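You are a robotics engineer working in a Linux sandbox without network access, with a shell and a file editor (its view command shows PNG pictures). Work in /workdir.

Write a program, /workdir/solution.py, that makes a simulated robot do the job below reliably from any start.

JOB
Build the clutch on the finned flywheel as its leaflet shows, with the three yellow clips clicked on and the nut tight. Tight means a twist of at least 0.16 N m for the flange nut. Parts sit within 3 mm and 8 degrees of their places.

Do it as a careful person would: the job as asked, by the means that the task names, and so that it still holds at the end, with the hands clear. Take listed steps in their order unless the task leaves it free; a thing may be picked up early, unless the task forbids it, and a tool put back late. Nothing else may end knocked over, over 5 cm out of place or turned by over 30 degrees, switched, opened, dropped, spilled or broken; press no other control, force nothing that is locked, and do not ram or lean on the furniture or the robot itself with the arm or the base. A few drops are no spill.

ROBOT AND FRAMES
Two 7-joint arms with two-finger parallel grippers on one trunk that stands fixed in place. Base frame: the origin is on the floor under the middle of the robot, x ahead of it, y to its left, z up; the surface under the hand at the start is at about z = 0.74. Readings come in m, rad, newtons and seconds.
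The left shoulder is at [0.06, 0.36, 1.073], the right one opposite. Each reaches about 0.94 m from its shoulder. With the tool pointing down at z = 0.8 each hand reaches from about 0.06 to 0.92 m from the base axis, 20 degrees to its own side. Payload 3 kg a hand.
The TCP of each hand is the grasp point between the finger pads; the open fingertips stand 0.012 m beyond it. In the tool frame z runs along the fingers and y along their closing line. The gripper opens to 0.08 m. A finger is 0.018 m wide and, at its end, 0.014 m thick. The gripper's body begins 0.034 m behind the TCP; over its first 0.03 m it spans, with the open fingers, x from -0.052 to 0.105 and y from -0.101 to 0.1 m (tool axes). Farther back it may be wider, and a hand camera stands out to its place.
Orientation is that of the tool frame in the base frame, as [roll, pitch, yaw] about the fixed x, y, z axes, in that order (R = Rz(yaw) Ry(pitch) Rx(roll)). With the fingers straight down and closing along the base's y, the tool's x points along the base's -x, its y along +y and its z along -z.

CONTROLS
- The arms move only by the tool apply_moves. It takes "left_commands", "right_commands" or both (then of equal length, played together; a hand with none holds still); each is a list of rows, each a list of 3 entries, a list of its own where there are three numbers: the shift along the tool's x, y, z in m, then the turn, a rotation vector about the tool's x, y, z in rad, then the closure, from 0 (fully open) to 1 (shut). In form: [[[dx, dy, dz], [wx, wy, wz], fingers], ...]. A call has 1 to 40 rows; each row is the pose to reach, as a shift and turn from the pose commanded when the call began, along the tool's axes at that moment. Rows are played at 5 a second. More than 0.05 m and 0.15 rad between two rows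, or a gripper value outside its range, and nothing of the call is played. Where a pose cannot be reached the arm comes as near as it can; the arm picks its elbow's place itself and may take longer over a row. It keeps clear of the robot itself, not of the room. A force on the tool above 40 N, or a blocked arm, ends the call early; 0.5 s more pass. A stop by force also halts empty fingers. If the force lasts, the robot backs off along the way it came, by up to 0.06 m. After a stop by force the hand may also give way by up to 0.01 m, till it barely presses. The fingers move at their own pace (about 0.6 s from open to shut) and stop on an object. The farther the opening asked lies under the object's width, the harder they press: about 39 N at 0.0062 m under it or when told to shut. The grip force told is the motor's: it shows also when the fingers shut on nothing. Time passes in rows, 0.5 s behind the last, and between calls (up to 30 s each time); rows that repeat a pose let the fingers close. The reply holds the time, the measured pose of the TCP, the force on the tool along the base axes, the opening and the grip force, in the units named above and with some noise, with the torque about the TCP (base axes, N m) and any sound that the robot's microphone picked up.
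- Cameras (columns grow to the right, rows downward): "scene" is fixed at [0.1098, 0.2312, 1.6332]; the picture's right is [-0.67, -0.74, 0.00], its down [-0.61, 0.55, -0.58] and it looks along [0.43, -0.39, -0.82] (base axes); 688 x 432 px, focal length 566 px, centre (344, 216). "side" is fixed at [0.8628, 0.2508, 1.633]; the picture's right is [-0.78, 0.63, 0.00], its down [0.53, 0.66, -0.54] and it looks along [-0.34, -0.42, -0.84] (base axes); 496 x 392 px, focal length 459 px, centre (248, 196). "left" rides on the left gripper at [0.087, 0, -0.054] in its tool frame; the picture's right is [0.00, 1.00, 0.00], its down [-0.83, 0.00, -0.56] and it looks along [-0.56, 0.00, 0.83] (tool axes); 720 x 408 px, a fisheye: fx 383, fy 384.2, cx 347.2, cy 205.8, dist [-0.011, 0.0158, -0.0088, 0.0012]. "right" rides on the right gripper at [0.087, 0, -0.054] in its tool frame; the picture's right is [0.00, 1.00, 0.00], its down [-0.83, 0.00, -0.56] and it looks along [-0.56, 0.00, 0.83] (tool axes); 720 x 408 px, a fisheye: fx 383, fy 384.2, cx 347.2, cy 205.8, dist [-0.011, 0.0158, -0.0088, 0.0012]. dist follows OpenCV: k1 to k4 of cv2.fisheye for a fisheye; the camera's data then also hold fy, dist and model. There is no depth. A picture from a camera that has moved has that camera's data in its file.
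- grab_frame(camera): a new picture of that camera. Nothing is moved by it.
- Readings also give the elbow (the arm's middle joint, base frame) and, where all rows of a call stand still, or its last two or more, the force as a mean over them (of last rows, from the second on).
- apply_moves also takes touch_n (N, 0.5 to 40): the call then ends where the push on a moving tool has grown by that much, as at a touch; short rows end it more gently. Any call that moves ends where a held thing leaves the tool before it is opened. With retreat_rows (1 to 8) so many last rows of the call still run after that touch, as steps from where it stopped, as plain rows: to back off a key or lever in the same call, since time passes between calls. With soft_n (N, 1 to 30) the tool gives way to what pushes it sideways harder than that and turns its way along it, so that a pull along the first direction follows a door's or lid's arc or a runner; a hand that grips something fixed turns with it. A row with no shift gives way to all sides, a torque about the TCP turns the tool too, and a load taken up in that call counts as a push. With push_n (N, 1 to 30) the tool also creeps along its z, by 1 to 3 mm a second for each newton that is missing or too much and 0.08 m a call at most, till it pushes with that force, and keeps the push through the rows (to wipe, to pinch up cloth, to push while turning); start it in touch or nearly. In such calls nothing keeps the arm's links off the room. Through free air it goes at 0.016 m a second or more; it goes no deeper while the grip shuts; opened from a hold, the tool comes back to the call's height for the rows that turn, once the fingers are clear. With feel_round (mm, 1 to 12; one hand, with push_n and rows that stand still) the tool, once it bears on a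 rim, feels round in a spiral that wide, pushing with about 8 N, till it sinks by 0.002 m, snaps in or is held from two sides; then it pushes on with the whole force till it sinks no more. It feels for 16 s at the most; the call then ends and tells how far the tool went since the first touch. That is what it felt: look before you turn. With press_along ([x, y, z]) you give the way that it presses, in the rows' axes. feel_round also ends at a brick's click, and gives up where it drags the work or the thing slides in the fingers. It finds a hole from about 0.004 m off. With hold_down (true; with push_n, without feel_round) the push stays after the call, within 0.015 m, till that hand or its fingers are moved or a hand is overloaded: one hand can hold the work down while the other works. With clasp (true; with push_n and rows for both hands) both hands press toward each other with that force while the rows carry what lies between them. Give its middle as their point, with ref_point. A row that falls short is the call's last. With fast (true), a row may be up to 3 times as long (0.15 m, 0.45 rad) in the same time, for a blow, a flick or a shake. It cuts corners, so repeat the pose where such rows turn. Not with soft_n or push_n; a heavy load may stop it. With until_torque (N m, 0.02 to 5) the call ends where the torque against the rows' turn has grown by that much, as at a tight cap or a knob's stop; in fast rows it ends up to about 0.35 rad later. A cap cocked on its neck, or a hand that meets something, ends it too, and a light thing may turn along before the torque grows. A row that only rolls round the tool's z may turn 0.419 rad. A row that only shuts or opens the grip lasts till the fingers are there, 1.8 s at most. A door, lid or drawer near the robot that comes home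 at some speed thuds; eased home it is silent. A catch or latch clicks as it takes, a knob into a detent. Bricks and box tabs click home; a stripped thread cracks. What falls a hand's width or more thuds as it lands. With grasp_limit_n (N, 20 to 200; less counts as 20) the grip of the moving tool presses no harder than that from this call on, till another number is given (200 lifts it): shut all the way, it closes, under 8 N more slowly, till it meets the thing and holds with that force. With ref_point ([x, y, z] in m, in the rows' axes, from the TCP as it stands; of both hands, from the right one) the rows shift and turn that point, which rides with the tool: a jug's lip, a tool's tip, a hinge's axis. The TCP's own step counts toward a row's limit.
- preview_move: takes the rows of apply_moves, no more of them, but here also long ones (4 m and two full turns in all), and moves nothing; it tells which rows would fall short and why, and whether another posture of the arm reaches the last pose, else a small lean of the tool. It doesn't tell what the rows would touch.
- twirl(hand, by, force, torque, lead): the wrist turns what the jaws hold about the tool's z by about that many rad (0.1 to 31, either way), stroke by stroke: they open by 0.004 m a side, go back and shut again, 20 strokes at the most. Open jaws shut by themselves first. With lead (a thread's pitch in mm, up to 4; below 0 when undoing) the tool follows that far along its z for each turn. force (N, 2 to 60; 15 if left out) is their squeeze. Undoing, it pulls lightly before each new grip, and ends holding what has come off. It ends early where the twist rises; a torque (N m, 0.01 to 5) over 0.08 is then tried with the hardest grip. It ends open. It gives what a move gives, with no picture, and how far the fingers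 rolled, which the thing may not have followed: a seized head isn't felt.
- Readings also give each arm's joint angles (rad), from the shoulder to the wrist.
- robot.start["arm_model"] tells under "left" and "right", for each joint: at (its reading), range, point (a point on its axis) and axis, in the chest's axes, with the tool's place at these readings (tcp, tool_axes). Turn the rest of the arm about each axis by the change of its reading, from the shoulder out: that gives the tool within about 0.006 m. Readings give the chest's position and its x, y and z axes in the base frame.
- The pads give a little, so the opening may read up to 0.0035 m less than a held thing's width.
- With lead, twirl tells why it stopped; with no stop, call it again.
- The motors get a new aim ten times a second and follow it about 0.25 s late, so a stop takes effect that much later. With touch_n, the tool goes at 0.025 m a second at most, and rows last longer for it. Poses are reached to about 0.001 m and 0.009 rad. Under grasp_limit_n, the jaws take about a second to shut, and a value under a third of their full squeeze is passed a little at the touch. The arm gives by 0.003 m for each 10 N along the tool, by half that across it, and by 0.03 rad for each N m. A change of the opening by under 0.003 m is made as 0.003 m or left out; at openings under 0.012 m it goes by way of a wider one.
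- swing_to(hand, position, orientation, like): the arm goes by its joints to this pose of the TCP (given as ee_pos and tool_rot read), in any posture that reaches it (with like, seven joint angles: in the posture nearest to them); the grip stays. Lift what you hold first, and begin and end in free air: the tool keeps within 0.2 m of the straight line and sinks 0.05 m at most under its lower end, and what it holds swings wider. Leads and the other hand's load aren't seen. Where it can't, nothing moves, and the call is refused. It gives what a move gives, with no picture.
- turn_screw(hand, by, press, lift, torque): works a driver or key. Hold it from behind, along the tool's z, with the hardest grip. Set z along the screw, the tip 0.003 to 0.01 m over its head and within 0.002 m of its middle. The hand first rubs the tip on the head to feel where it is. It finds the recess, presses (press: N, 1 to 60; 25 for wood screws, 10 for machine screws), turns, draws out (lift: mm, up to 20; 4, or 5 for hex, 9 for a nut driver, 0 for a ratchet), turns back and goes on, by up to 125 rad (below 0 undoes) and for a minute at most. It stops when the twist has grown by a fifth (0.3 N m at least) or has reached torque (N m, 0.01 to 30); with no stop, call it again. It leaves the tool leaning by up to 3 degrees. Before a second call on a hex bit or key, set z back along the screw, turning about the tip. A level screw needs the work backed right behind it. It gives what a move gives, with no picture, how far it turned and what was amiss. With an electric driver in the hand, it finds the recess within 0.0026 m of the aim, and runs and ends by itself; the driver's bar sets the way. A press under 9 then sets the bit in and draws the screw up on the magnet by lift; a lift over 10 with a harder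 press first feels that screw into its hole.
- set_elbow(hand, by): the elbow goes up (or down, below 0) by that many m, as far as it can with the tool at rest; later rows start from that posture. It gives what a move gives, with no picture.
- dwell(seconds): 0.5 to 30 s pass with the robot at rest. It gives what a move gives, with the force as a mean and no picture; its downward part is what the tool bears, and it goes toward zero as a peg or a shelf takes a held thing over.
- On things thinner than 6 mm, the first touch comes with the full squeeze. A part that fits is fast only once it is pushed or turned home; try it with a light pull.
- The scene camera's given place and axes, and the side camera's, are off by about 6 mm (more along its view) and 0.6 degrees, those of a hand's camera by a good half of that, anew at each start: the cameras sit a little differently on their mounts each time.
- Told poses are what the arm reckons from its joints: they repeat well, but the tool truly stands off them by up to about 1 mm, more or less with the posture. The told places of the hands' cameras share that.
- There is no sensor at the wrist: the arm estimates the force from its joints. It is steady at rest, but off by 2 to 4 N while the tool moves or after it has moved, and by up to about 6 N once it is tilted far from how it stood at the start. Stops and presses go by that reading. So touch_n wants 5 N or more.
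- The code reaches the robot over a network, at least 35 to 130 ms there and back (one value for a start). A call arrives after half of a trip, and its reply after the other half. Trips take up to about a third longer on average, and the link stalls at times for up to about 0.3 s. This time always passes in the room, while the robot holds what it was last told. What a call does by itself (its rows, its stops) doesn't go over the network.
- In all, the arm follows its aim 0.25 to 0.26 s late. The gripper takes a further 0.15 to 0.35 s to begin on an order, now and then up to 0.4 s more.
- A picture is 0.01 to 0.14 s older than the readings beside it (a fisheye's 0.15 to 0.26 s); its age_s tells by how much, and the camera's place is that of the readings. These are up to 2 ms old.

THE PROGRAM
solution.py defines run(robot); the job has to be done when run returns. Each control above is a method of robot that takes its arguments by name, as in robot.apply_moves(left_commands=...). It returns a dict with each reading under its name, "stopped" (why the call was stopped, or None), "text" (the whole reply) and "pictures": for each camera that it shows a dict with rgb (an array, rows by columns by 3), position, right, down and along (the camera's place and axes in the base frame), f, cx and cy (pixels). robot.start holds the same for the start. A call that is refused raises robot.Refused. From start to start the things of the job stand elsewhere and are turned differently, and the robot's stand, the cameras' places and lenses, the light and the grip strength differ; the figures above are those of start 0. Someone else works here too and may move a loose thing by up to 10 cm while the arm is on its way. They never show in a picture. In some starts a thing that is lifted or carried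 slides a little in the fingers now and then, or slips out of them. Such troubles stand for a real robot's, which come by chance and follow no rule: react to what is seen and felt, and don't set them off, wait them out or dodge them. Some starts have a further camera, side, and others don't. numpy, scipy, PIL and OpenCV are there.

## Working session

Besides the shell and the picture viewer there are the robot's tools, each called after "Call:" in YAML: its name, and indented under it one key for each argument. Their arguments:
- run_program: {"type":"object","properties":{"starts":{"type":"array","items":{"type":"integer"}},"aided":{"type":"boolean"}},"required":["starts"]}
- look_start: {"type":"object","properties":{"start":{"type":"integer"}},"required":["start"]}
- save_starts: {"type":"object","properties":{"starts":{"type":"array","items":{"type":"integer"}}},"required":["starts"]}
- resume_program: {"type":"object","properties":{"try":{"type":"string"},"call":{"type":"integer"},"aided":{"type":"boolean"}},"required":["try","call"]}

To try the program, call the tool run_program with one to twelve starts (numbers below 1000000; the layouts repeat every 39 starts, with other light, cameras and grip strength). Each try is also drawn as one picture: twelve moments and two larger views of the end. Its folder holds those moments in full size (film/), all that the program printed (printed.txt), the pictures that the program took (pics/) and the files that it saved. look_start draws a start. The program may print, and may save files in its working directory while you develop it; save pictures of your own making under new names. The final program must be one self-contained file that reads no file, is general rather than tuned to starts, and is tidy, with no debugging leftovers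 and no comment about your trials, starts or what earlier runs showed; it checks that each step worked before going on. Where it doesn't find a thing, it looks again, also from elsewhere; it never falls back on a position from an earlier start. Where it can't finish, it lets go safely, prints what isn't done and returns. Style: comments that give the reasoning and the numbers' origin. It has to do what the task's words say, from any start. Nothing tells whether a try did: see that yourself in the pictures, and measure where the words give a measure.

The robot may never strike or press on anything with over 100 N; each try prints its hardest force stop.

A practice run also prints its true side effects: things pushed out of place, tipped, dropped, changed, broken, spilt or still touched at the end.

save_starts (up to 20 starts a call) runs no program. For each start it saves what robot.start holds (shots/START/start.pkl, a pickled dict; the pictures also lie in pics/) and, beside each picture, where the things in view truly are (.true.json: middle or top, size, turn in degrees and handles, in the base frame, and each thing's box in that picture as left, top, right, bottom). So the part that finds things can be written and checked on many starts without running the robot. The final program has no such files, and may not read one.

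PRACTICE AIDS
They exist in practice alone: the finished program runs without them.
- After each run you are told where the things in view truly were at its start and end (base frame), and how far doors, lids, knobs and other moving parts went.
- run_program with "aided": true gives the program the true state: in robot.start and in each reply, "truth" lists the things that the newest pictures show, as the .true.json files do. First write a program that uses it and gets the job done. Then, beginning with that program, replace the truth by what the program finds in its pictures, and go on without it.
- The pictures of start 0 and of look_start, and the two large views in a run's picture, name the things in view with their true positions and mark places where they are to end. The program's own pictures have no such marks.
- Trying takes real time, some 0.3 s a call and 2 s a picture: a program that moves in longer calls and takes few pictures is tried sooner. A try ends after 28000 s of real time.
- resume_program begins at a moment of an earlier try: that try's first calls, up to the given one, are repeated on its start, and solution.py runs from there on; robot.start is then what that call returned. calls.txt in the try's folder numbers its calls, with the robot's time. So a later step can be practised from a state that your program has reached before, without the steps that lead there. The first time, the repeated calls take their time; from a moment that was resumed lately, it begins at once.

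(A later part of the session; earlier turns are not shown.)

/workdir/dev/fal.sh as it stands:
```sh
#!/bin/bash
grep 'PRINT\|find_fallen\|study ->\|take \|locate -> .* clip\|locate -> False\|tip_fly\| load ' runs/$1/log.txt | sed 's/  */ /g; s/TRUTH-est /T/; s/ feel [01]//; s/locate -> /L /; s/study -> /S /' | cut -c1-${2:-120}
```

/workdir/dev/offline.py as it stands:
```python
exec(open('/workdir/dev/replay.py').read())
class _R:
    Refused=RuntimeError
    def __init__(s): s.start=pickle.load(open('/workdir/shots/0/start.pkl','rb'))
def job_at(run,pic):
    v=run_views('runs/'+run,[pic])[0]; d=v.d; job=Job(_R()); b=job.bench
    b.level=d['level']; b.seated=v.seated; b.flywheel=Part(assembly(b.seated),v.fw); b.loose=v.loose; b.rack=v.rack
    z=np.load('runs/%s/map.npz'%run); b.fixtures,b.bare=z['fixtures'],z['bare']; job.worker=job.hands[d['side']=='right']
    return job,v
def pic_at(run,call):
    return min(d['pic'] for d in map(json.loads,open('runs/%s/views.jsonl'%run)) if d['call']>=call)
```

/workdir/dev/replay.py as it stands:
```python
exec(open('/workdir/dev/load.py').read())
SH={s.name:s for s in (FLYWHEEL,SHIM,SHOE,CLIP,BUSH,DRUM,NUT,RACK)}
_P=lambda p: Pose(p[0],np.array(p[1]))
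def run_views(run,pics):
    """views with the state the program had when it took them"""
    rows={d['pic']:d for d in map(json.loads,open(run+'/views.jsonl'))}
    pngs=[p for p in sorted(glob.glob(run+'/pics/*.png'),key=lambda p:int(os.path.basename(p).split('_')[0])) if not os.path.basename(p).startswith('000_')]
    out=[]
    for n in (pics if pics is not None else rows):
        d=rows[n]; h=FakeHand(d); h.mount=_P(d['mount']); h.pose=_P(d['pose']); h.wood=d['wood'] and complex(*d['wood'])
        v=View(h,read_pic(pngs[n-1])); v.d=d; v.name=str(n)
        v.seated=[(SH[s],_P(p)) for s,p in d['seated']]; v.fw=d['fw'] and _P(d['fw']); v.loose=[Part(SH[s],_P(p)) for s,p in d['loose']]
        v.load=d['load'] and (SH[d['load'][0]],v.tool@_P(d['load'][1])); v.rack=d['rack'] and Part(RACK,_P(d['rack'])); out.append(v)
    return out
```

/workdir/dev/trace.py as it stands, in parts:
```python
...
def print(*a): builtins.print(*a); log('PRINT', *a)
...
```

```bash
cd /workdir; cat src/20_shapes.py src/30_vision.py
```

```text
# ---------------------------------------------------------------------------
# The parts. Sizes are in mm, measured in calibrated pictures of the kit; a
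# part's origin is in the middle of its underside.
# ---------------------------------------------------------------------------

RING = 25.35            # radius on which the flywheel's pins stand
GUIDE = 1.257           # from a pivot pin anticlockwise to its shoe's guide pin
DISC_TOP = 20.0
PIVOT_TOP = 39.6
COLLAR_TOP = 30.0
SHAFT_TOP = 60.0
STUD_TOP = 72.5
DRUM_SEAT = 22.0
THIRDS = np.arange(3) * TURN / 3

# Colours as multiples of the table's own, each with the leeway that shade and glare call for.
WOOD = (1.05, 0.33)
SHADED_WOOD = (1.48 + 0.15j, 0.27)
GREY = (0.2, 0.45)
COPPER = (2.05 - 0.15j, 0.73)
BRONZE = (1.8 + 0.8j, 0.7)
YELLOW = (2.4 + 1.4j, 1.2)


def arc(radius, z, start=0.0, end=TURN, at=(0, 0), count=None):
    """Points on a level circle, each with the direction in which the edge runs."""
    count = count or int(np.clip(radius * abs(end - start) / 1.5, 8, 60))
    a = start + (np.arange(count) + 0.5) * (end - start) / count
    c, s, o = np.cos(a), np.sin(a), np.zeros(count)
    return np.c_[(at[0] + radius * c) * MM, (at[1] + radius * s) * MM, o + z * MM, -s, c, o]


def line(a, b, count=5):
    a, b = np.array(a, float), np.array(b, float)
    along = (b - a) / np.linalg.norm(b - a)
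    points = a + np.linspace(0.15, 0.85, count)[:, None] * (b - a)
    return np.c_[points * MM, np.tile(along, (count, 1))]


def polygon(corners, z, count=5):
    return np.vstack([line((*a[:2], z), (*b[:2], z), count)
                      for a, b in zip(corners, np.roll(corners, 1, axis=0))])


def facing(eye, at=(0, 0)):
    return bearing(eye[:2] / MM - np.asarray(at)[:2])


def near(eye, radius, z, at=(0, 0), half=1.3):
    """The stretch of a circle that is turned toward the eye."""
    a = facing(eye, at)
    return arc(radius, z, a - half, a + half, at)


def far(eye, radius, z, at=(0, 0), half=1.6):
    a = facing(eye, at) + np.pi
    return arc(radius, z, a - half, a + half, at)


def flanks(eye, radius, low, high, at=(0, 0), count=5):
    """The two outlines of an upright cylinder."""
    half = np.arccos(min(1.0, radius / max(apart(eye / MM, at), 1e-6)))
    feet = [np.asarray(at)[:2] + radius * heading(facing(eye, at) + s * half)[:2] for s in (1, -1)]
    return np.vstack([line((*foot, low), (*foot, high), count) for foot in feet])


def moved(edges, pose):
    return np.c_[pose(edges[:, :3]), edges[:, 3:] @ pose.axes.T]


class Shape:
    """What a part looks like.

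    face     edges of its level top face, which look the same from everywhere
    sides    function of the eye: edges that shift with the point of view
    solids   upright cylinders (x, y, radius, low, high) that make up its bulk
    skin     points on its top where its colour shows
    colour   that colour and its leeway (see View.colour)
    period   turn after which it looks the same; 0 for a round part
    under    further edges, which show when it lies on its side or on its head
    """

    def __init__(self, name, face, sides, solids, skin, colour, period=0.0, under=()):
        self.name, self.face, self.sides, self.period = name, np.vstack(face), sides, period
        self.skin, self.colour, self.under = skin[:, :3], colour, list(under)
        self.solids = np.array(solids, float) * MM
        self.height = self.solids[:, 4].max()
        self.middle = np.append(self.solids[:, :2].mean(axis=0), 0.0)
        self.radius = max(apart(s, self.middle) + s[2] for s in self.solids)

    def edges(self, eye, every=False):
        return np.vstack(self.sides(eye) + self.under * bool(every))


def hidden(points, eye, solids):
    """Which of the points lie behind one of the cylinders."""
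    ray = eye - points
    x, y, radius, low, high = solids.T[:, :, None]
    rise = np.where(abs(ray[:, 2]) < 1e-6, 1e-6, ray[:, 2])
    ends = np.sort([(low - points[:, 2]) / rise, (high - 0.3 * MM - points[:, 2]) / rise], axis=0)
    first, last = np.maximum(ends[0], 0), np.minimum(ends[1], 1)
    dx, dy = x - points[:, 0], y - points[:, 1]
    s = (dx * ray[:, 0] + dy * ray[:, 1]) / (ray[:, 0] ** 2 + ray[:, 1] ** 2 + 1e-12)
    s = np.clip(s, first, last)
    miss = np.hypot(dx - s * ray[:, 0], dy - s * ray[:, 1])
    # The 0.3 mm keep a cylinder from hiding its own outline.
    return ((first < last) & (miss < radius - 0.3 * MM)).any(axis=0)


PIVOTS = [RING * heading(a)[:2] for a in THIRDS]
GUIDES = [RING * heading(a + GUIDE)[:2] for a in THIRDS]


def disc_sides(eye):
    return [far(eye, 50.5, 19.6, half=2.0), near(eye, 50.9, 18.9, half=1.0), near(eye, 51, 4.0, half=0.8)]


def flywheel_sides(eye):
    edges = disc_sides(eye) + [near(eye, 12.8, DISC_TOP), far(eye, 12.85, 29.55),
                               flanks(eye, 5.85, 36, 59, count=9), flanks(eye, 3.95, 63, 71)]
    for pivot, guide in zip(PIVOTS, GUIDES):
        edges += [flanks(eye, 3.9, 21, 38, pivot, 8), far(eye, 2.6, PIVOT_TOP, pivot, 1.0)[::2],
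                  flanks(eye, 1.85, 23, 30, guide, 3)]
    return edges


# What shows of the flywheel whatever is on it: its rim, beside a bulk as large as the drum.
DISC = Shape("flywheel", [arc(50, 19.8)], disc_sides,
             [(0, 0, 50.8, 0, 19.0), (0, 0, 41, 20, 46)], arc(46, DISC_TOP), GREY)
FLYWHEEL = Shape(
    "flywheel", [DISC.face], flywheel_sides,
    [(0, 0, 50.8, 0, 19.0), (0, 0, 12.7, 20, 30), (0, 0, 5.9, 30, SHAFT_TOP), (0, 0, 4, 60, STUD_TOP)]
    + [(*p, 3.9, 20, 38.5) for p in PIVOTS] + [(*g, 1.9, 20, 31) for g in GUIDES],
    DISC.skin, GREY, TURN / 3)

SHIM_THICK = 1.5
SHIM = Shape(
    "shim", [arc(8.4, SHIM_THICK), arc(4.4, SHIM_THICK)],
    lambda eye: [far(eye, 8.4, SHIM_THICK, half=1.9), near(eye, 4.55, SHIM_THICK, half=1.7)],
    [(0, 0, 8.4, 0, SHIM_THICK)], arc(6.4, SHIM_THICK), COPPER)

# The shims lie on the ribs of a wooden rack, or have slid off them. Its x axis runs along it.
RIBS, RIB_TOP, RACK_TOP = (-46, 0, 46), 15.0, 6.0
RACK_FACE = [polygon([(x - 5, -13), (x + 5, -13), (x + 5, 13), (x - 5, 13)], RIB_TOP) for x in RIBS]
RACK = Shape(
    "rack", RACK_FACE,
    lambda eye: RACK_FACE + [line((-60, s * 13, RACK_TOP), (60, s * 13, RACK_TOP), 24) for s in (1, -1)]
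    + [line((s * 60, -13, RACK_TOP), (s * 60, 13, RACK_TOP), 8) for s in (1, -1)],
    [(x, y, 5, RACK_TOP, RIB_TOP) for x in RIBS for y in (-9, 0, 9)]
    + [(x, 0, 13, 0, RACK_TOP) for x in range(-48, 49, 12)],
    line((-60, 0, RACK_TOP), (60, 0, RACK_TOP), 24), (1.2, 0.5), np.pi)

# A shoe's origin is the centre of its curve, which comes to lie on the shaft.
SHOE_TOP = 11.8
SHOE_TURN = 0.558       # the direction square to its length
SHOE_FACE = [
    arc(4.3, SHOE_TOP, at=PIVOTS[0]), arc(2.85, SHOE_TOP, at=GUIDES[0]),
    arc(8.55, SHOE_TOP, -3.0, 0.0, PIVOTS[0]), arc(16.4, SHOE_TOP, 0.05, 1.45),
    arc(34.0, SHOE_TOP - 0.2, 0.0, 1.45), arc(36.3, SHOE_TOP - 0.3, 0.3, 1.45),
    line((*17 * heading(1.53)[:2], SHOE_TOP), (*34 * heading(1.53)[:2], SHOE_TOP), 8),
    polygon([(25.1, 14.3), (19.0, 10.8), (15.5, 20.3)], SHOE_TOP, 4)]
SHOE = Shape(
    "shoe", SHOE_FACE, lambda eye: SHOE_FACE,
    [(*PIVOTS[0], 8.4, 0, SHOE_TOP)]
    + [(*26.4 * heading(a)[:2], 9.7, 0, SHOE_TOP) for a in (0.35, 0.65, 0.95, 1.25)],
    arc(30.5, SHOE_TOP, 0.2, 1.4), GREY, TURN, [edges * (1, 1, 0, 1, 1, 1) for edges in SHOE_FACE[:-1]])

CLIP_TOP = 8.7
CLIP_FLIPPED = Pose(CLIP_TOP * MM * UP, spin((np.pi, 0, 0)))
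CLIP = Shape(
    "clip", [arc(6.7, CLIP_TOP)],
    lambda eye: [far(eye, 6.55, 8.5, half=1.3), near(eye, 6.85, 0), flanks(eye, 6.85, 0, 8, count=4)],
    [(0, 0, 6.85, 0, CLIP_TOP)], arc(4, CLIP_TOP), YELLOW, under=[arc(6.85, 0), arc(6.55, 8.5), arc(4.1, 0)])

BUSH_FLANGE, BUSH_TOP = 13.8, 32.0
BUSH = Shape(
    "bush", [arc(9.8, BUSH_TOP), arc(6.45, BUSH_TOP)],
    lambda eye: [far(eye, 9.5, BUSH_TOP), near(eye, 6.45, BUSH_TOP, half=1.5),
                 flanks(eye, 10.45, 15, 30, count=7), flanks(eye, 13.85, 0, 12), near(eye, 13.85, 0)],
    [(0, 0, 13.85, 0, BUSH_FLANGE), (0, 0, 10.45, BUSH_FLANGE, BUSH_TOP)], arc(8.2, BUSH_TOP), BRONZE,
    under=[arc(13.85, 0), arc(6.45, 0), arc(13.85, BUSH_FLANGE), arc(9.8, BUSH_TOP)])

DRUM_WEB, DRUM_TOP = 23.7, 39.1
DRUM_HOLES = [arc(5.4, DRUM_WEB, at=27.8 * heading(a), count=10) for a in np.arange(6) * TURN / 6]
DRUM = Shape(
    "drum", [arc(41.2, DRUM_WEB)] + DRUM_HOLES,
    lambda eye: [far(eye, 41.2, DRUM_WEB, half=1.8), near(eye, 41.3, 0.3, half=1.0), arc(16.8, DRUM_TOP),
                 near(eye, 11.2, DRUM_TOP, half=1.5)] + DRUM_HOLES,
    [(0, 0, 41.2, 0, DRUM_WEB), (0, 0, 16.8, DRUM_WEB, DRUM_TOP)], arc(37, DRUM_WEB), GREY, TURN / 6)

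# The nut's x axis is square to a pair of its flats, 19 mm apart.
NUT_TOP = 14.0
NUT_FACE = [polygon([11.0 * heading((k + 0.5) * TURN / 6) for k in range(6)], NUT_TOP), arc(4.2, NUT_TOP)]
NUT = Shape(
    "nut", NUT_FACE,
    lambda eye: NUT_FACE + [arc(13.45, 2.6)],
    [(0, 0, 13.4, 0, 2.6), (0, 0, 10.4, 2.6, NUT_TOP)], arc(7, NUT_TOP), GREY, TURN / 6,
    [arc(13.45, 0), arc(4.2, 0)])


def assembly(seated, pending=None):
    """The flywheel with these (shape, seat) pairs on it, as one shape. A pending one only hides things."""
    def sides(eye):
        return flywheel_sides(eye) + [moved(shape.edges(seat.inverse()(eye)), seat) for shape, seat in seated]

    solids = [FLYWHEEL.solids] + [
        np.c_[seat(shape.solids[:, :3] * (1, 1, 0))[:, :2], shape.solids[:, 2], shape.solids[:, 3:] + seat.pos[2]]
        for shape, seat in seated + [pending] * bool(pending)]
    whole = Shape("flywheel", [DISC.face], sides, np.vstack(solids) / MM, DISC.skin, GREY, TURN / 3)
    whole.middle, whole.radius = DISC.middle, DISC.radius
    return whole

# ---------------------------------------------------------------------------
# Pictures
# ---------------------------------------------------------------------------

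TIP = 12 * MM           # the fingertips stand this far beyond the TCP
WIDE = 80 * MM
UPRIGHT = 0.25          # a part that is tilted by more has fallen over, or leans on something


def box(xs, ys, zs):
    return np.array([(x, y, z) for x in xs for y in ys for z in zs], float) * MM


def camera_pose(picture):
    axes = np.array([picture["right"], picture["down"], picture["along"]]).T
    return Pose(picture["position"], Rotation.from_matrix(axes).as_matrix())


class View:
    """One picture of a hand's fisheye camera."""

    def __init__(self, hand, picture):
        self.hand, self.tool, self.opening = hand, hand.pose, hand.opening
        self.focal = np.array([picture["f"], picture.get("fy", picture["f"])])
        self.centre = np.array([picture["cx"], picture["cy"]])
        self.dist = np.append(np.asarray(picture["dist"])[::-1], 1.0)
        # In logarithms an edge is as strong in shade as in light; the 12 grey
        # levels that are added keep the grain of black areas from counting.
        smooth = cv2.GaussianBlur(picture["rgb"].astype(np.float32), (0, 0), 0.7)
        self.image = np.log(smooth + 12)
        tone = np.log(cv2.GaussianBlur(smooth, (0, 0), 0.7) + 3)
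        self.chroma = tone[..., :2] - tone[..., 1:]
        self.clear = np.zeros(smooth.shape[:2], np.uint8)
        self.clear[3:-3, 3:-3] = 1
        half = self.opening / 2 / MM
        for s in (1, -1):
            pad = box((-9, 9), (s * half, s * (half + 14)), (-7, 11))
            root = box((-11, 11), (s * (half + 14), s * (half + 27)), (-27,))
            self.cover(self.tool(pad))
            self.cover(self.tool(np.vstack([box((-9, 9), (s * (half + 6), s * (half + 15)), (-6,)), root])))

    @property
    def camera(self):
        return self.tool @ self.hand.mount

    def project(self, points):
        q = self.camera.inverse()(points)
        r = np.hypot(q[..., 0], q[..., 1]) + 1e-12
        angle = np.arctan2(r, q[..., 2])
        return q[..., :2] * (angle * np.polyval(self.dist, angle ** 2) / r)[..., None] * self.focal + self.centre

    def paint(self, mask, points, value, margin=2):
        """Fill the convex outline of these points in a mask."""
        hull = cv2.convexHull(np.round(self.project(points)).astype(np.int32))
        cv2.fillConvexPoly(mask, hull, value)
        cv2.polylines(mask, [hull], True, value, 2 * margin + 1)

    def cover(self, points):
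        """Leave out of all measurements what lies behind these points."""
        self.paint(self.clear, points, 0)

    @staticmethod
    def sample(image, pixels, smooth=cv2.INTER_LINEAR):
        grid = np.atleast_2d(pixels[..., 0]), np.atleast_2d(pixels[..., 1])
        values = cv2.remap(image, *(g.astype(np.float32) for g in grid), smooth)
        return values.reshape(pixels.shape[:-1] + image.shape[2:])

    def shows(self, pixels):
        return self.sample(self.clear, pixels, cv2.INTER_NEAREST) > 0

    def colour(self, pixels):
        """Red over green and green over blue, in logarithms, as one complex number.

        It is divided by the same for the table, which takes out the camera's cast.
        """
        return self.sample(self.chroma, pixels) @ (1, 1j) / self.hand.wood

    def tinted(self, pixels, colour):
        """Whether the pixels are of this colour. Shade deepens a strong one, which does not count against it."""
        (tint, leeway), seen = colour, self.colour(pixels)
        if abs(tint) > 1.5:
            seen /= np.maximum(abs(seen / tint), 1)
        return self.shows(pixels) & (abs(seen - tint) < leeway)

    def wooden(self, pixels):
        return self.tinted(pixels, WOOD) | self.tinted(pixels, SHADED_WOOD)

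    def misses(self, edges, reach):
        """Look across each edge for its image, up to reach pixels either way.

        Returns how far off it lies (NaN where there is none), and by how many
        pixels a shift of the point along the base axes would close that gap.
        """
        points = edges[:, :3]
        pixels = self.project(points)
        slope = np.stack([self.project(points + 1e-5 * e) - pixels for e in np.eye(3)], axis=2) / 1e-5
        along = np.einsum("nij,nj->ni", slope, edges[:, 3:])
        along /= np.linalg.norm(along, axis=1, keepdims=True) + 1e-9
        across = along[:, ::-1] * (1, -1)
        steps = np.arange(-reach - 1, reach + 1.1, 0.5)
        track = pixels[:, None] + steps[:, None] * across[:, None]
        # Three tracks side by side calm the grain.
        profile = sum(self.sample(self.image, track + s * along[:, None], cv2.INTER_CUBIC) for s in (-1, 0, 1)) / 3
        grey = np.exp(profile)
        change = np.linalg.norm(grey[:, 2:] - grey[:, :-2], axis=2) / grey.mean(axis=(1, 2))[:, None]
        before, here, after = change[:, :-2], change[:, 1:-1], change[:, 2:]
        steps = steps[2:-2]
        # Of several edges take a strong and near one; 0.05 is twice the grain.
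        merit = np.where((here >= before) & (here > after) & (here > 0.05),
                         np.minimum(here, 0.3) * np.exp(-(steps / reach) ** 2), 0)
        best = np.arange(len(points)), merit.argmax(axis=1)
        bend = before[best] - 2 * here[best] + after[best]
        gap = steps[best[1]] + 0.25 * (before[best] - after[best]) / np.minimum(bend, -1e-9)
        return np.where(merit[best] > 0, gap, np.nan), np.einsum("ni,nij->nj", across, slope)


def corners(shape, pose):
    """For each cylinder of a part, the points round its two rims."""
    rim = np.array([heading(a) for a in np.arange(24) * TURN / 24])
    return [pose(np.vstack([rim * radius + (x, y, z) for z in (low, high)]))
            for x, y, radius, low, high in shape.solids]


def visible_edges(view, shape, pose, behind=None, every=False):
    """The part's edges that this picture can show, in the base frame.

    behind is another (shape, pose) that may hide some of them.
    """
    eye = pose.inverse()(view.camera.pos)
    edges = shape.edges(eye, every or pose.tilt > UPRIGHT)
    edges = moved(edges[~hidden(edges[:, :3], eye, shape.solids)], pose)
    if behind:
        back = behind[1].inverse()
        edges = edges[~hidden(back(edges[:, :3]), back(view.camera.pos), behind[0].solids)]
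    return edges[view.shows(view.project(edges[:, :3]))] if len(edges) else edges


def solve(rows, gaps, prior, reach):
    """Least squares in which stray edges count little; unknowns are in units of their spread."""
    step = np.zeros(len(prior))
    for scale in (reach, reach / 2, max(reach / 4, 0.5), max(reach / 4, 0.5)):
        # Neighbouring points of an edge err alike, so each counts as good to 1 px.
        weight = 1 / (1 + ((gaps - rows @ step) / scale) ** 2)
        step = np.linalg.solve(rows.T @ (rows * weight[:, None]) + np.eye(len(prior)),
                               rows.T @ (gaps * weight) - prior)
    return step


def spread(shift, height=0.0, tilt=0.0, turn=0.0):
    """How far a pose may be off, in mm and rad, as a matrix in the base axes."""
    return np.diag([shift * MM, shift * MM, height * MM, tilt, tilt, turn])


def hits(views, shape, pose, behind=None, every=False):
    """For each point on the part's edges, whether the pictures show it within a pixel of its place."""
    return np.concatenate([[]] + [abs(view.misses(edges, 2)[0]) < 1 for view in views
                                  if len(edges := visible_edges(view, shape, pose, behind, every))])


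def match(views, shape, pose, behind=None):
    """The share of the edges that are where they should be; it takes 15 points for a full score."""
    found = hits(views, shape, pose, behind)
    return found.sum() / max(len(found), 15)


def evidence(views, shape, pose):
    """Edges found less edges missed. Of two attitudes with the same outline, it favours the one that explains the holes."""
    return np.sum(2 * hits(views, shape, pose, every=True) - 1)


def fit(views, shape, pose, doubt, reaches=(5, 3, 2, 2), behind=None):
    """Move a part's pose, within the doubt (see spread), till its edges lie on those pictured."""
    total = np.zeros(6)
    for reach in reaches:
        rows, gaps = [np.zeros((0, 6))], [np.zeros(0)]
        for view in views:
            edges = visible_edges(view, shape, pose, behind)
            if len(edges):
                gap, pull = view.misses(edges, reach)
                found = ~np.isnan(gap)
                rows.append(np.c_[pull, np.cross(edges[:, :3] - pose.pos, pull)][found] @ doubt)
                gaps.append(gap[found])
        step = solve(np.vstack(rows), np.concatenate(gaps), total, reach)
        total += step
        pose = pose.nudged(doubt @ step)
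    return pose


def refit(view, shape, pose, doubt, way):
    """Fit a part that is probably still at this pose, but may have moved by some mm along this way."""
    poses = [fit([view], shape, Pose(pose.pos + slide * MM * way, pose.axes), doubt) for slide in (0, -3, 3, -6, 6)]
    return max(poses, key=lambda p: match([view], shape, p) + 0.12 * (p is poses[0]))


def search(view, shape, centre, half, step, most=8):
    """Level poses of a part within half of centre, as (score, pose), best first.

    The picture is redrawn as seen from above at the height of the part's top
    face, where that face has the same outline wherever it lies. Edges are
    compared by direction alone, as glare can make a dark part a bright one.
    """
    size = fft.next_fast_len(int(2 * (half + shape.radius) / step) + 4)
    offsets = (np.arange(size) - size // 2) * step
    x, y = np.meshgrid(centre[0] + offsets, centre[1] + offsets, indexing="ij")
    pixels = view.project(np.stack([x, y, np.full_like(x, centre[2] + shape.face[0, 2])], axis=-1))
    above = cv2.GaussianBlur(view.sample(view.image, pixels), (0, 0), 0.8)
    slope = cv2.Sobel(above, -1, 0, 1, scale=1 / 8) + 1j * cv2.Sobel(above, -1, 1, 0, scale=1 / 8)
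    field = (slope ** 2).sum(axis=2)      # squaring makes opposite directions equal
    field *= ndimage.binary_erosion(view.shows(pixels), iterations=2) / (abs(field) + 0.04 ** 2)
    spectrum = fft.fft2(field.astype(np.complex64))
    turns = max(1, int(shape.period * shape.radius / (2.5 * step)))
    best, best_yaw = np.zeros((size, size)), np.zeros((size, size))
    for yaw in np.arange(turns) * shape.period / turns:
        edges = moved(shape.face - np.r_[shape.middle, 0, 0, 0], Pose.flat((0, 0, 0), yaw))
        pattern = np.zeros((size, size), np.complex64)
        np.add.at(pattern, tuple(np.round(edges[:, :2].T / step).astype(int)), -(edges[:, 3] + 1j * edges[:, 4]) ** 2)
        score = fft.ifft2(spectrum * fft.fft2(pattern).conj()).real / len(edges)
        best_yaw[score > best] = yaw
        best = np.maximum(best, score)
    best[np.maximum(abs(x - centre[0]), abs(y - centre[1])) > half] = 0
    peaks = np.argwhere((best > 0.25) & (best == ndimage.maximum_filter(best, int(shape.radius / step) | 1)))
    peaks = sorted(map(tuple, peaks), key=lambda p: -best[p])[:most]
    return [(best[p], Pose.flat((x[p], y[p], centre[2]), best_yaw[p]) @ Pose(-shape.middle)) for p in peaks]


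def turn_to_match(views, shape, pose, behind=None):
    """Try a round part's turn in steps of 2 degrees, for its pins or holes."""
    tries = [Pose.flat(pose.pos, yaw) for yaw in np.arange(0, shape.period, np.radians(2))]
    return max(tries, key=lambda p: match(views, shape, p, behind))


def pad_edges(view):
    """Straight edges of the black finger pads: a target fixed to the tool (mm, as pictured).

    They run so that the pad lies on the same side of each.
    """
    half, edges = view.opening / 2 / MM, []
    for s in (1, -1):
        ends = [[(9, s * (half + 2), 9.4), (9, s * (half + 9.5), 9.4)],
                [(9, s * (half + 9.15), 9), (9, s * (half + 9.15), -5)],
                [(-9, s * (half + 8), -5.45), (-9, s * (half + 1), -5.45)]]
        edges += [line(*pair[::s], count=7) for pair in ends]
    return moved(np.vstack(edges), view.tool)


def find_pads(hand, view):
    """First correction of a camera's place: of all shifts up to 13 mm, the one that fits the pads."""
    edges = pad_edges(view)
    along = view.project(edges[:, :3] + 1e-4 * edges[:, 3:]) - view.project(edges[:, :3])
    inward = along[:, ::-1] * (-1, 1) / np.linalg.norm(along, axis=1, keepdims=True)
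    steps = np.arange(-13, 13.1, 0.5) * MM
    shifts = np.stack(np.meshgrid(steps, steps, steps[::2]), axis=-1).reshape(-1, 3)
    grey, scores = view.image.mean(axis=2), []
    for some in np.array_split(shifts, 16):
        pixels = view.project(edges[:, :3] - (some @ view.camera.axes.T)[:, None])
        darker = view.sample(grey, pixels - 2 * inward) - view.sample(grey, pixels + 2 * inward)
        scores.append((np.clip(darker, -0.2, 0.4) * (pixels[..., 1] < len(grey) - 3)).sum(axis=1))
    hand.mount = hand.mount @ Pose(shifts[np.concatenate(scores).argmax()])
    calibrate(hand, [view], reaches=(3, 2, 2))


def calibrate(hand, views, shape=None, pose=None, reaches=(6, 4, 3, 2, 2)):
    """Correct the place of a hand's camera on its mount.

    The finger pads fix it near the TCP. A part that was pictured from several
    sides also fixes its aim; that part's pose is found along with it.
    """
    # The mount is off by some 3 mm and 0.35 degrees; told poses, by 0.2 mm between nearby postures.
    scale = np.r_[[3 * MM] * 3, [0.006] * 3, np.diag(spread(10, 3, 0, 0.1)), [0.2 * MM] * 3 * len(views)]
    total = np.zeros(len(scale))
    total[:6] = np.r_[hand.mount.pos - hand.told_mount.pos,
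                      Rotation.from_matrix(hand.mount.axes @ hand.told_mount.axes.T).as_rotvec()] / scale[:6]
    for reach in reaches:
        rows, gaps = [], []
        for i, view in enumerate(views):
            own = slice(12 + 3 * i, 15 + 3 * i)
            targets = [(pad_edges(view), None)]
            if shape:
                here = Pose(pose.pos + (total * scale)[own], pose.axes)
                targets.append((visible_edges(view, shape, here), here))
            for edges, here in targets:
                if not len(edges):
                    continue
                gap, pull = view.misses(edges, reach)
                row = np.zeros((len(gap), len(scale)))
                row[:, :3] = -pull @ view.tool.axes
                row[:, 3:6] = -np.cross(edges[:, :3] - view.camera.pos, pull) @ view.tool.axes
                if here:
                    row[:, 6:12] = np.c_[pull, np.cross(edges[:, :3] - here.pos, pull)]
                    row[:, own] = pull
                rows.append(row[~np.isnan(gap)] * scale)
                gaps.append(gap[~np.isnan(gap)])
        step = solve(np.vstack(rows), np.concatenate(gaps), total, reach)
        total += step
        hand.mount = hand.mount.nudged((step * scale)[:6])
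        if shape:
            pose = pose.nudged((step * scale)[6:12])
    return pose
```

```bash
cd /workdir; ls runs/044_start110 runs/044_start110/film; ls runs/044_start110/pics | head -20; ls runs | wc -l; du -sh runs; df -h . | tail -1; cat tmp/v.py; cat tmp/lc.py | head -30
```

```text
runs/044_start110:
calls.txt
film
film.png
log.txt
map.npz
pics
printed.txt
solution.py
views.jsonl

runs/044_start110/film:
00_0s.png
01_34s.png
02_68s.png
03_106s.png
04_133s.png
05_194s.png
06_242s.png
07_334s.png
08_416s.png
09_577s.png
10_679s.png
11_771s.png
000_left.json
000_left.png
000_right.json
000_right.png
000_scene.json
000_scene.png
000_side.json
000_side.png
006_left.json
006_left.png
009_left.json
009_left.png
013_left.json
013_left.png
016_left.json
016_left.png
022_right.json
022_right.png
026_right.json
026_right.png
91
4.3G	runs
/dev/vda        252G  5.9G   76G   8% /
exec(open('/workdir/dev/replay.py').read())
run=sys.argv[1]; pics=[int(x) for x in sys.argv[2:]]
vs=run_views('runs/'+run,pics)
dev_sheet('tmp/v.png',[dev_draw(v,[],sc=1,tag=v.name) for v in vs],2)
exec(open('/workdir/dev/replay.py').read())
sets=[(67,68,69),(73,74,75),(79,80,81),(88,89,90),(94,95,96),(106,107,108)]
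rows=[]
for s in sets:
    vs=run_views('runs/038_start44',s); row=[]
    for v in vs:
        t=min([t for t in v.d['truth'] if 'clip' in t['name']],key=lambda t:apart(t['centre'],(0.53,-0.075)))
        c=v.project(np.array(t['centre'])).round().astype(int); im=(np.exp(v.image)-12).clip(0,255).astype(np.uint8)
        row.append(cv2.resize(im[c[1]-24:c[1]+24,c[0]-24:c[0]+24],None,fx=4,fy=4,interpolation=cv2.INTER_CUBIC))
    rows.append(np.hstack(row))
im=np.vstack([np.hstack(rows[i:i+2]) for i in range(0,6,2)])
cv2.imwrite('tmp/lc.png',im[:,:,::-1])
```

View /workdir/runs/044_start110/film.png

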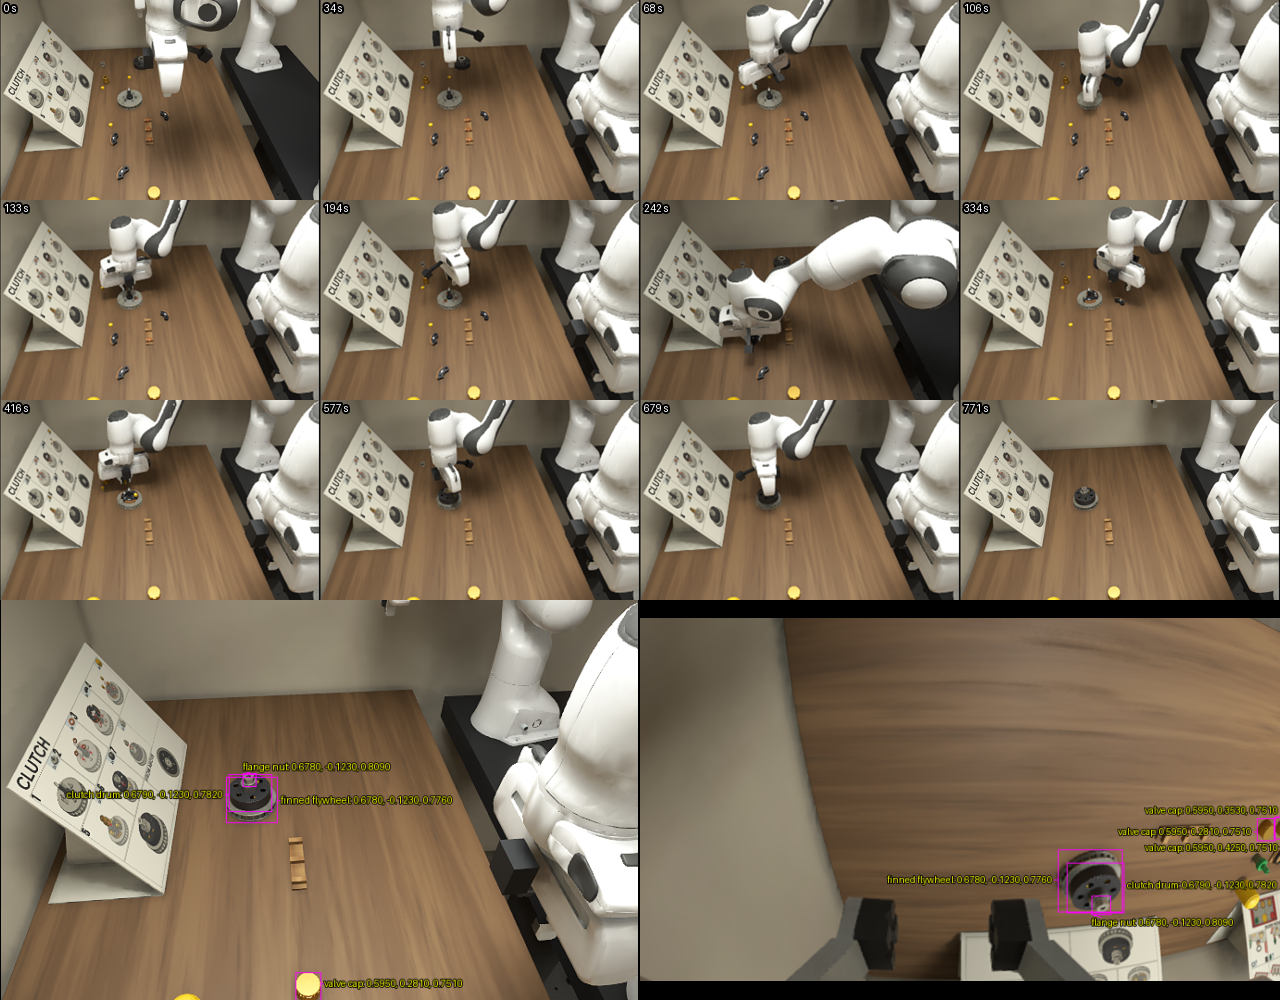

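```bash
cd /workdir; python3 - <<'E'
import cv2, json, glob, numpy as np
fs=sorted(glob.glob('runs/044_start110/pics/0[2-4]*_right.png'))
for f in fs:
    j=json.load(open(f[:-3]+'json')); print(f, np.round(j['position'],2))
E
```

```text
runs/044_start110/pics/022_right.png [ 0.28 -0.35  1.04]
runs/044_start110/pics/026_right.png [ 0.42 -0.35  1.04]
runs/044_start110/pics/029_right.png [ 0.55 -0.35  1.04]
runs/044_start110/pics/033_right.png [ 0.68 -0.35  1.04]
runs/044_start110/pics/036_right.png [ 0.68 -0.09  1.04]
runs/044_start110/pics/040_right.png [ 0.55 -0.09  1.04]
runs/044_start110/pics/043_right.png [ 0.42 -0.09  1.04]
runs/044_start110/pics/047_right.png [ 0.28 -0.09  1.04]
```

```bash
cd /workdir; python3 - <<'E'
import cv2, json, glob, numpy as np
a=cv2.imread('runs/044_start110/pics/036_right.png')
cv2.imwrite('tmp/v.png', cv2.resize(a[0:300,100:620],None,fx=2.6,fy=2.6,interpolation=cv2.INTER_CUBIC))
E
```

```text
(no output)
```

View /workdir/tmp/v.png

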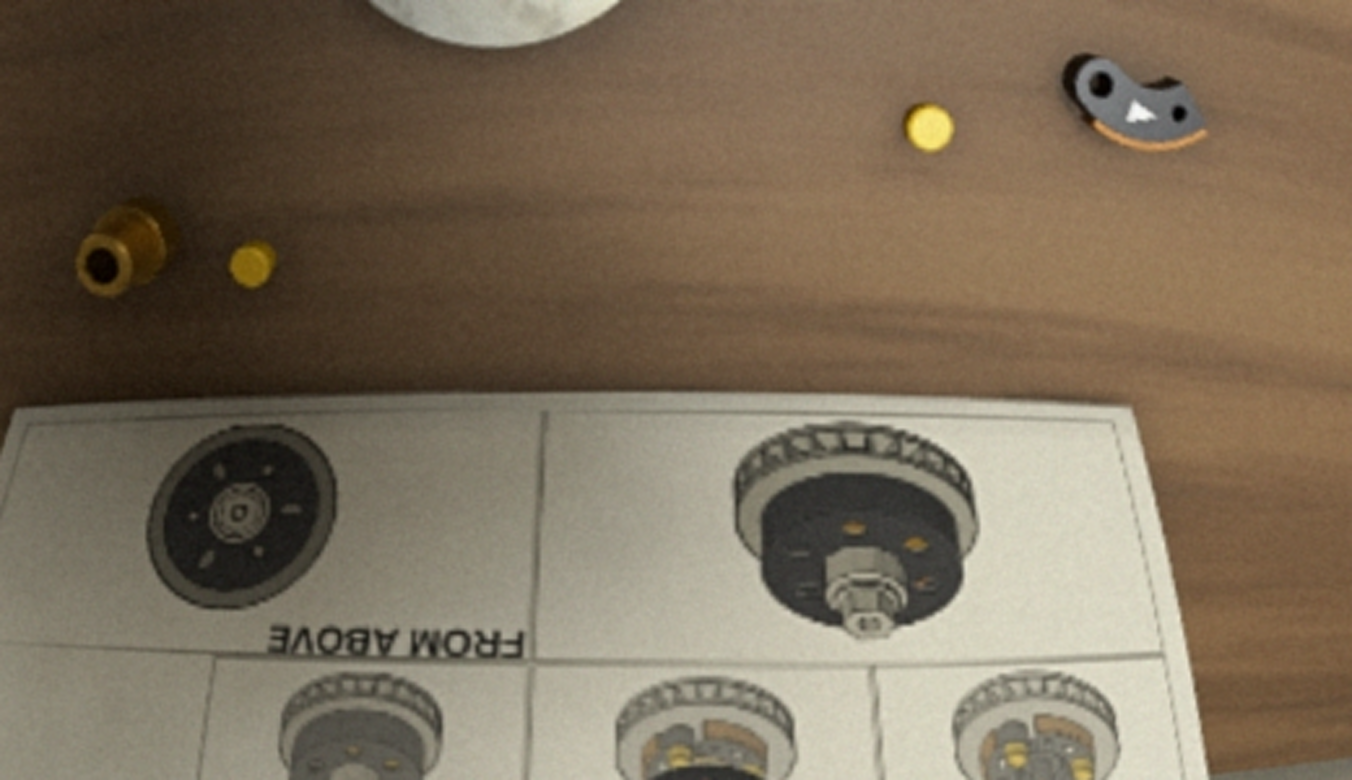

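```bash
cd /workdir; cat tmp/l.py | head -20; ls *.png tmp/o0 2>/dev/null | head; python3 - <<'E'
import json,glob
f=sorted(glob.glob('shots/0/pics/*.true.json'))
print(f)
for t in json.load(open(f[-2])) if isinstance(json.load(open(f[-2])),list) else [json.load(open(f[-2]))]:
    s=json.dumps(t)
    if 'drum' in s or 'flywheel' in s: print(s[:900])
E
for s in 106 108 109 110 111 112; do grep 'find_on_seat -> drum' runs/044_start$s/log.txt | sed 's/  */ /g'; grep 'prepare ->' runs/044_start$s/log.txt | head -1| sed 's/  */ /g'; grep 'examine drum' runs/044_start$s/log.txt | head -1| sed 's/  */ /g'; done
```

```text
exec(open('/workdir/dev/offline.py').read())
import re
L=open('runs/039_start89/log.txt').read().split('\n')
pics=[int(re.search(r'pic (\d+)',L[i-1]).group(1)) for i,l in enumerate(L) if 'locate -> False fly' in l][1:5]
for p in pics:
    v=run_views('runs/039_start89',[p])[0]; seat=[s for sh,s in v.seated if sh is DRUM][0]
    sh=assembly(v.seated); fw=v.fw
    r=search(v,sh,fw.pos,0.015,0.7*MM,2); print(p,[(round(s,2),(q.pos*1000).round(1)) for s,q in r])
    r=search(v,DRUM,fw.pos+DRUM_SEAT*MM*UP,0.015,0.7*MM,2); print('  drum',[(round(s,2),(q.pos*1000).round(1),round(q.yaw,2)) for s,q in r])
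    q=r[0][1]@seat.inverse(); q=fit([v],sh,q,on_table(sh)); print('  ',q.pos*1000,match([v],sh,q))
dev_sheet('tmp/v.png',[dev_draw(v,[(sh,q)],centre=q.pos+[0,0,0.03],half=115,sc=3)],1)
tmp/o0
['shots/0/pics/000_left.true.json', 'shots/0/pics/000_right.true.json', 'shots/0/pics/000_scene.true.json', 'shots/0/pics/000_side.true.json']
{"time_s": 0.0, "things": [{"name": "finned flywheel", "centre": [0.431, -0.136, 0.776], "size": [0.102, 0.102, 0.073], "yaw": -100.0, "tilt": 0, "foot_top_z": [0.74, 0.813], "box": [350, 257, 410, 314]}, {"name": "copper shim", "centre": [0.595, 0.086, 0.756], "size": [0.017, 0.017, 0.002], "yaw": -90.0, "tilt": 0, "foot_top_z": [0.755, 0.757], "box": [215, 292, 225, 302]}, {"name": "clutch shoe", "centre": [0.563, -0.233, 0.746], "size": [0.035, 0.045, 0.012], "yaw": -167.0, "tilt": 0, "foot_top_z": [0.74, 0.752], "box": [362, 198, 376, 223]}, {"name": "copper shim", "centre": [0.591, 0.052, 0.751], "size": [0.017, 0.017, 0.002], "yaw": -98.0, "tilt": 35, "foot_top_z": [0.745, 0.758], "box": [234, 283, 242, 293]}, {"name": "clutch shoe", "centre": [0.666, -0.113, 0.746], "size": [0.035, 0.045, 0.012], "yaw": 10.0, "tilt": 0, "foot_top_z": [0.74, 0.752], "box": [278, 201, 292, 226]}, {"
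 457 551 find_on_seat -> drum [ 0. -0. 0.8] y28.7 t0.00 m0.91 
 59 82 prepare -> right fw [ 637.6 -115.7 -0.5] y26.0 t0.00 m0.77 mount [ 3. -2.1 3.3]
 424 509 examine drum [ 774.1 -360.6 0. ] y36.1 t0.00 right yaw 0.11 lean 0.00 feel 1
 570 748 find_on_seat -> drum [0.3 0.2 0.6] y-66.8 t0.00 m0.93 
 59 81 prepare -> right fw [ 681.2 -137.5 0.3] y71.3 t0.00 m0.77 mount [ 7.9 -5. -7.5]
 536 702 examine drum [ 540.1 -377.5 0.3] y26.3 t0.00 right yaw -1.11 lean 0.00 feel 1
 422 556 find_on_seat -> drum [0.3 0.4 1. ] y-25.9 t0.00 m0.93 
 59 81 prepare -> right fw [ 535.5 -126.2 0.2] y38.7 t0.00 m0.78 mount [ 3.6 1. -1.4]
 389 513 examine drum [ 502.6 -366.5 0. ] y41.4 t0.00 right yaw -0.06 lean 0.00 feel 1
 474 580 find_on_seat -> drum [0.1 0. 0.5] y-22.1 t0.00 m0.92 
 59 78 prepare -> right fw [ 660.8 -127.9 0. ] y45.6 t0.00 m0.79 mount [ 1.9 1.2 -1.5]
 441 541 examine drum [ 600.4 -379. 0. ] y-0.7 t0.00 right yaw -0.01 lean 0.00 feel 1
 502 631 find_on_seat -> drum [-0. 0.3 0.7] y-37.3 t0.00 m0.90 
 59 78 prepare -> right fw [445.7 -98.1 -0.1] y55.7 t0.00 m0.79 mount [3.2 1.7 0.2]
 461 584 examine drum [ 668.8 -281.4 -0.1] y46.3 t0.00 right yaw 0.02 lean 0.00 feel 1
 507 639 find_on_seat -> drum [ 0.1 -0.2 1.3] y-56.5 t0.00 m0.90 
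 59 76 prepare -> right fw [491.3 -25.1 -0.1] y110.4 t0.00 m0.75 mount [-1. 1.1 0.3]
 478 602 examine drum [ 536.2 -267. -0.1] y25.5 t0.00 right yaw 0.18 lean 0.00 feel 1
```

```bash
cd /workdir; ls runs | head -12; ls runs/001*/pics | grep png | head -40 | tr '\n' ' '; ls runs/001*/
```

```text
002_start1
004_start0
005_start0
006_start0
007_start0
008_start0
009_start0
010_start0
011_start0
012_start0
013_start0
014_start0ls: cannot access 'runs/001*/pics': No such file or directory
ls: cannot access 'runs/001*/': No such file or directory
```

```bash
cd /workdir; python3 - <<'E'
import cv2, json, glob, numpy as np
for f in sorted(glob.glob('runs/002_start1/pics/*_right.png'))[:40]:
    j=json.load(open(f[:-3]+'json')); print(f[-13:], np.round(j['position'],2), np.round(j['along'],2))
E
```

```text
000_right.png [ 0.55 -0.28  1.09] [ 0.56  0.   -0.83]
```

```bash
cd /workdir; python3 - <<'E'
import cv2, json, glob, numpy as np
# find hand pictures whose camera looks at the leaflet from near
best=[]
for f in glob.glob('runs/*/pics/*_[rl]*.json'):
    if 'true' in f: continue
    j=json.load(open(f)); p=np.array(j['position']); a=np.array(j['along'])
    if a[0]>0.7 and p[0]>0.55: best.append((p[0]+a[0],f,p.round(2),a.round(2)))
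for b in sorted(best,key=lambda b:-b[0])[:12]: print(b)
E
ls runs/002_start1/pics runs/004_start0/pics | head -40
```

```text
(np.float64(1.5423), 'runs/004_start0/pics/012_right.json', array([ 0.73, -0.22,  0.99]), array([ 0.81, -0.  , -0.58]))
(np.float64(1.5421), 'runs/004_start0/pics/010_right.json', array([ 0.73, -0.12,  0.99]), array([ 0.81, -0.  , -0.58]))
(np.float64(1.5413000000000001), 'runs/039_start88/pics/429_right.json', array([ 0.79, -0.51,  0.88]), array([ 0.75,  0.2 , -0.62]))
(np.float64(1.5413000000000001), 'runs/004_start0/pics/008_right.json', array([ 0.73, -0.03,  0.99]), array([ 0.81,  0.  , -0.58]))
(np.float64(1.5298), 'runs/039_start88/pics/705_right.json', array([ 0.77, -0.52,  0.88]), array([ 0.76,  0.2 , -0.62]))
(np.float64(1.5281), 'runs/039_start92/pics/370_right.json', array([ 0.74, -0.43,  0.8 ]), array([ 0.78, -0.  , -0.62]))
(np.float64(1.5263), 'runs/039_start88/pics/1350_right.json', array([ 0.77, -0.51,  0.88]), array([ 0.76,  0.2 , -0.62]))
(np.float64(1.5223), 'runs/039_start88/pics/811_right.json', array([ 0.77, -0.51,  0.88]), array([ 0.75,  0.21, -0.62]))
(np.float64(1.5222), 'runs/039_start92/pics/363_right.json', array([ 0.74, -0.43,  0.81]), array([ 0.78, -0.  , -0.62]))
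(np.float64(1.5136), 'runs/040_start98/pics/1873_right.json', array([ 0.76, -0.41,  0.88]), array([ 0.75,  0.2 , -0.63]))
(np.float64(1.5133999999999999), 'runs/039_start88/pics/512_right.json', array([ 0.73, -0.44,  0.88]), array([ 0.78,  0.  , -0.62]))
(np.float64(1.5115), 'runs/039_start88/pics/888_right.json', array([ 0.76, -0.51,  0.88]), array([ 0.75,  0.21, -0.63]))
runs/002_start1/pics:
000_left.json
000_left.png
000_right.json
000_right.png
000_scene.json
000_scene.png
000_side.json
000_side.png

runs/004_start0/pics:
000_left.json
000_left.png
000_right.json
000_right.png
000_scene.json
000_scene.png
000_side.json
000_side.png
003_right.json
003_right.png
006_right.json
006_right.png
008_right.json
008_right.png
010_right.json
010_right.png
012_right.json
012_right.png
015_right.json
015_right.png
017_right.json
017_right.png
019_right.json
019_right.png
023_right.json
023_right.png
025_right.json
025_right.png
028_right.json
```

```bash
cd /workdir; python3 - <<'E'
import cv2, json, glob, numpy as np
a=cv2.imread('runs/004_start0/pics/010_right.png')[::-1,::-1]
b=cv2.imread('runs/004_start0/pics/012_right.png')[::-1,::-1]
cv2.imwrite('tmp/v.png', cv2.resize(b[0:408,20:620],None,fx=2.2,fy=2.2,interpolation=cv2.INTER_CUBIC))
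E
```

```text
(no output)
```

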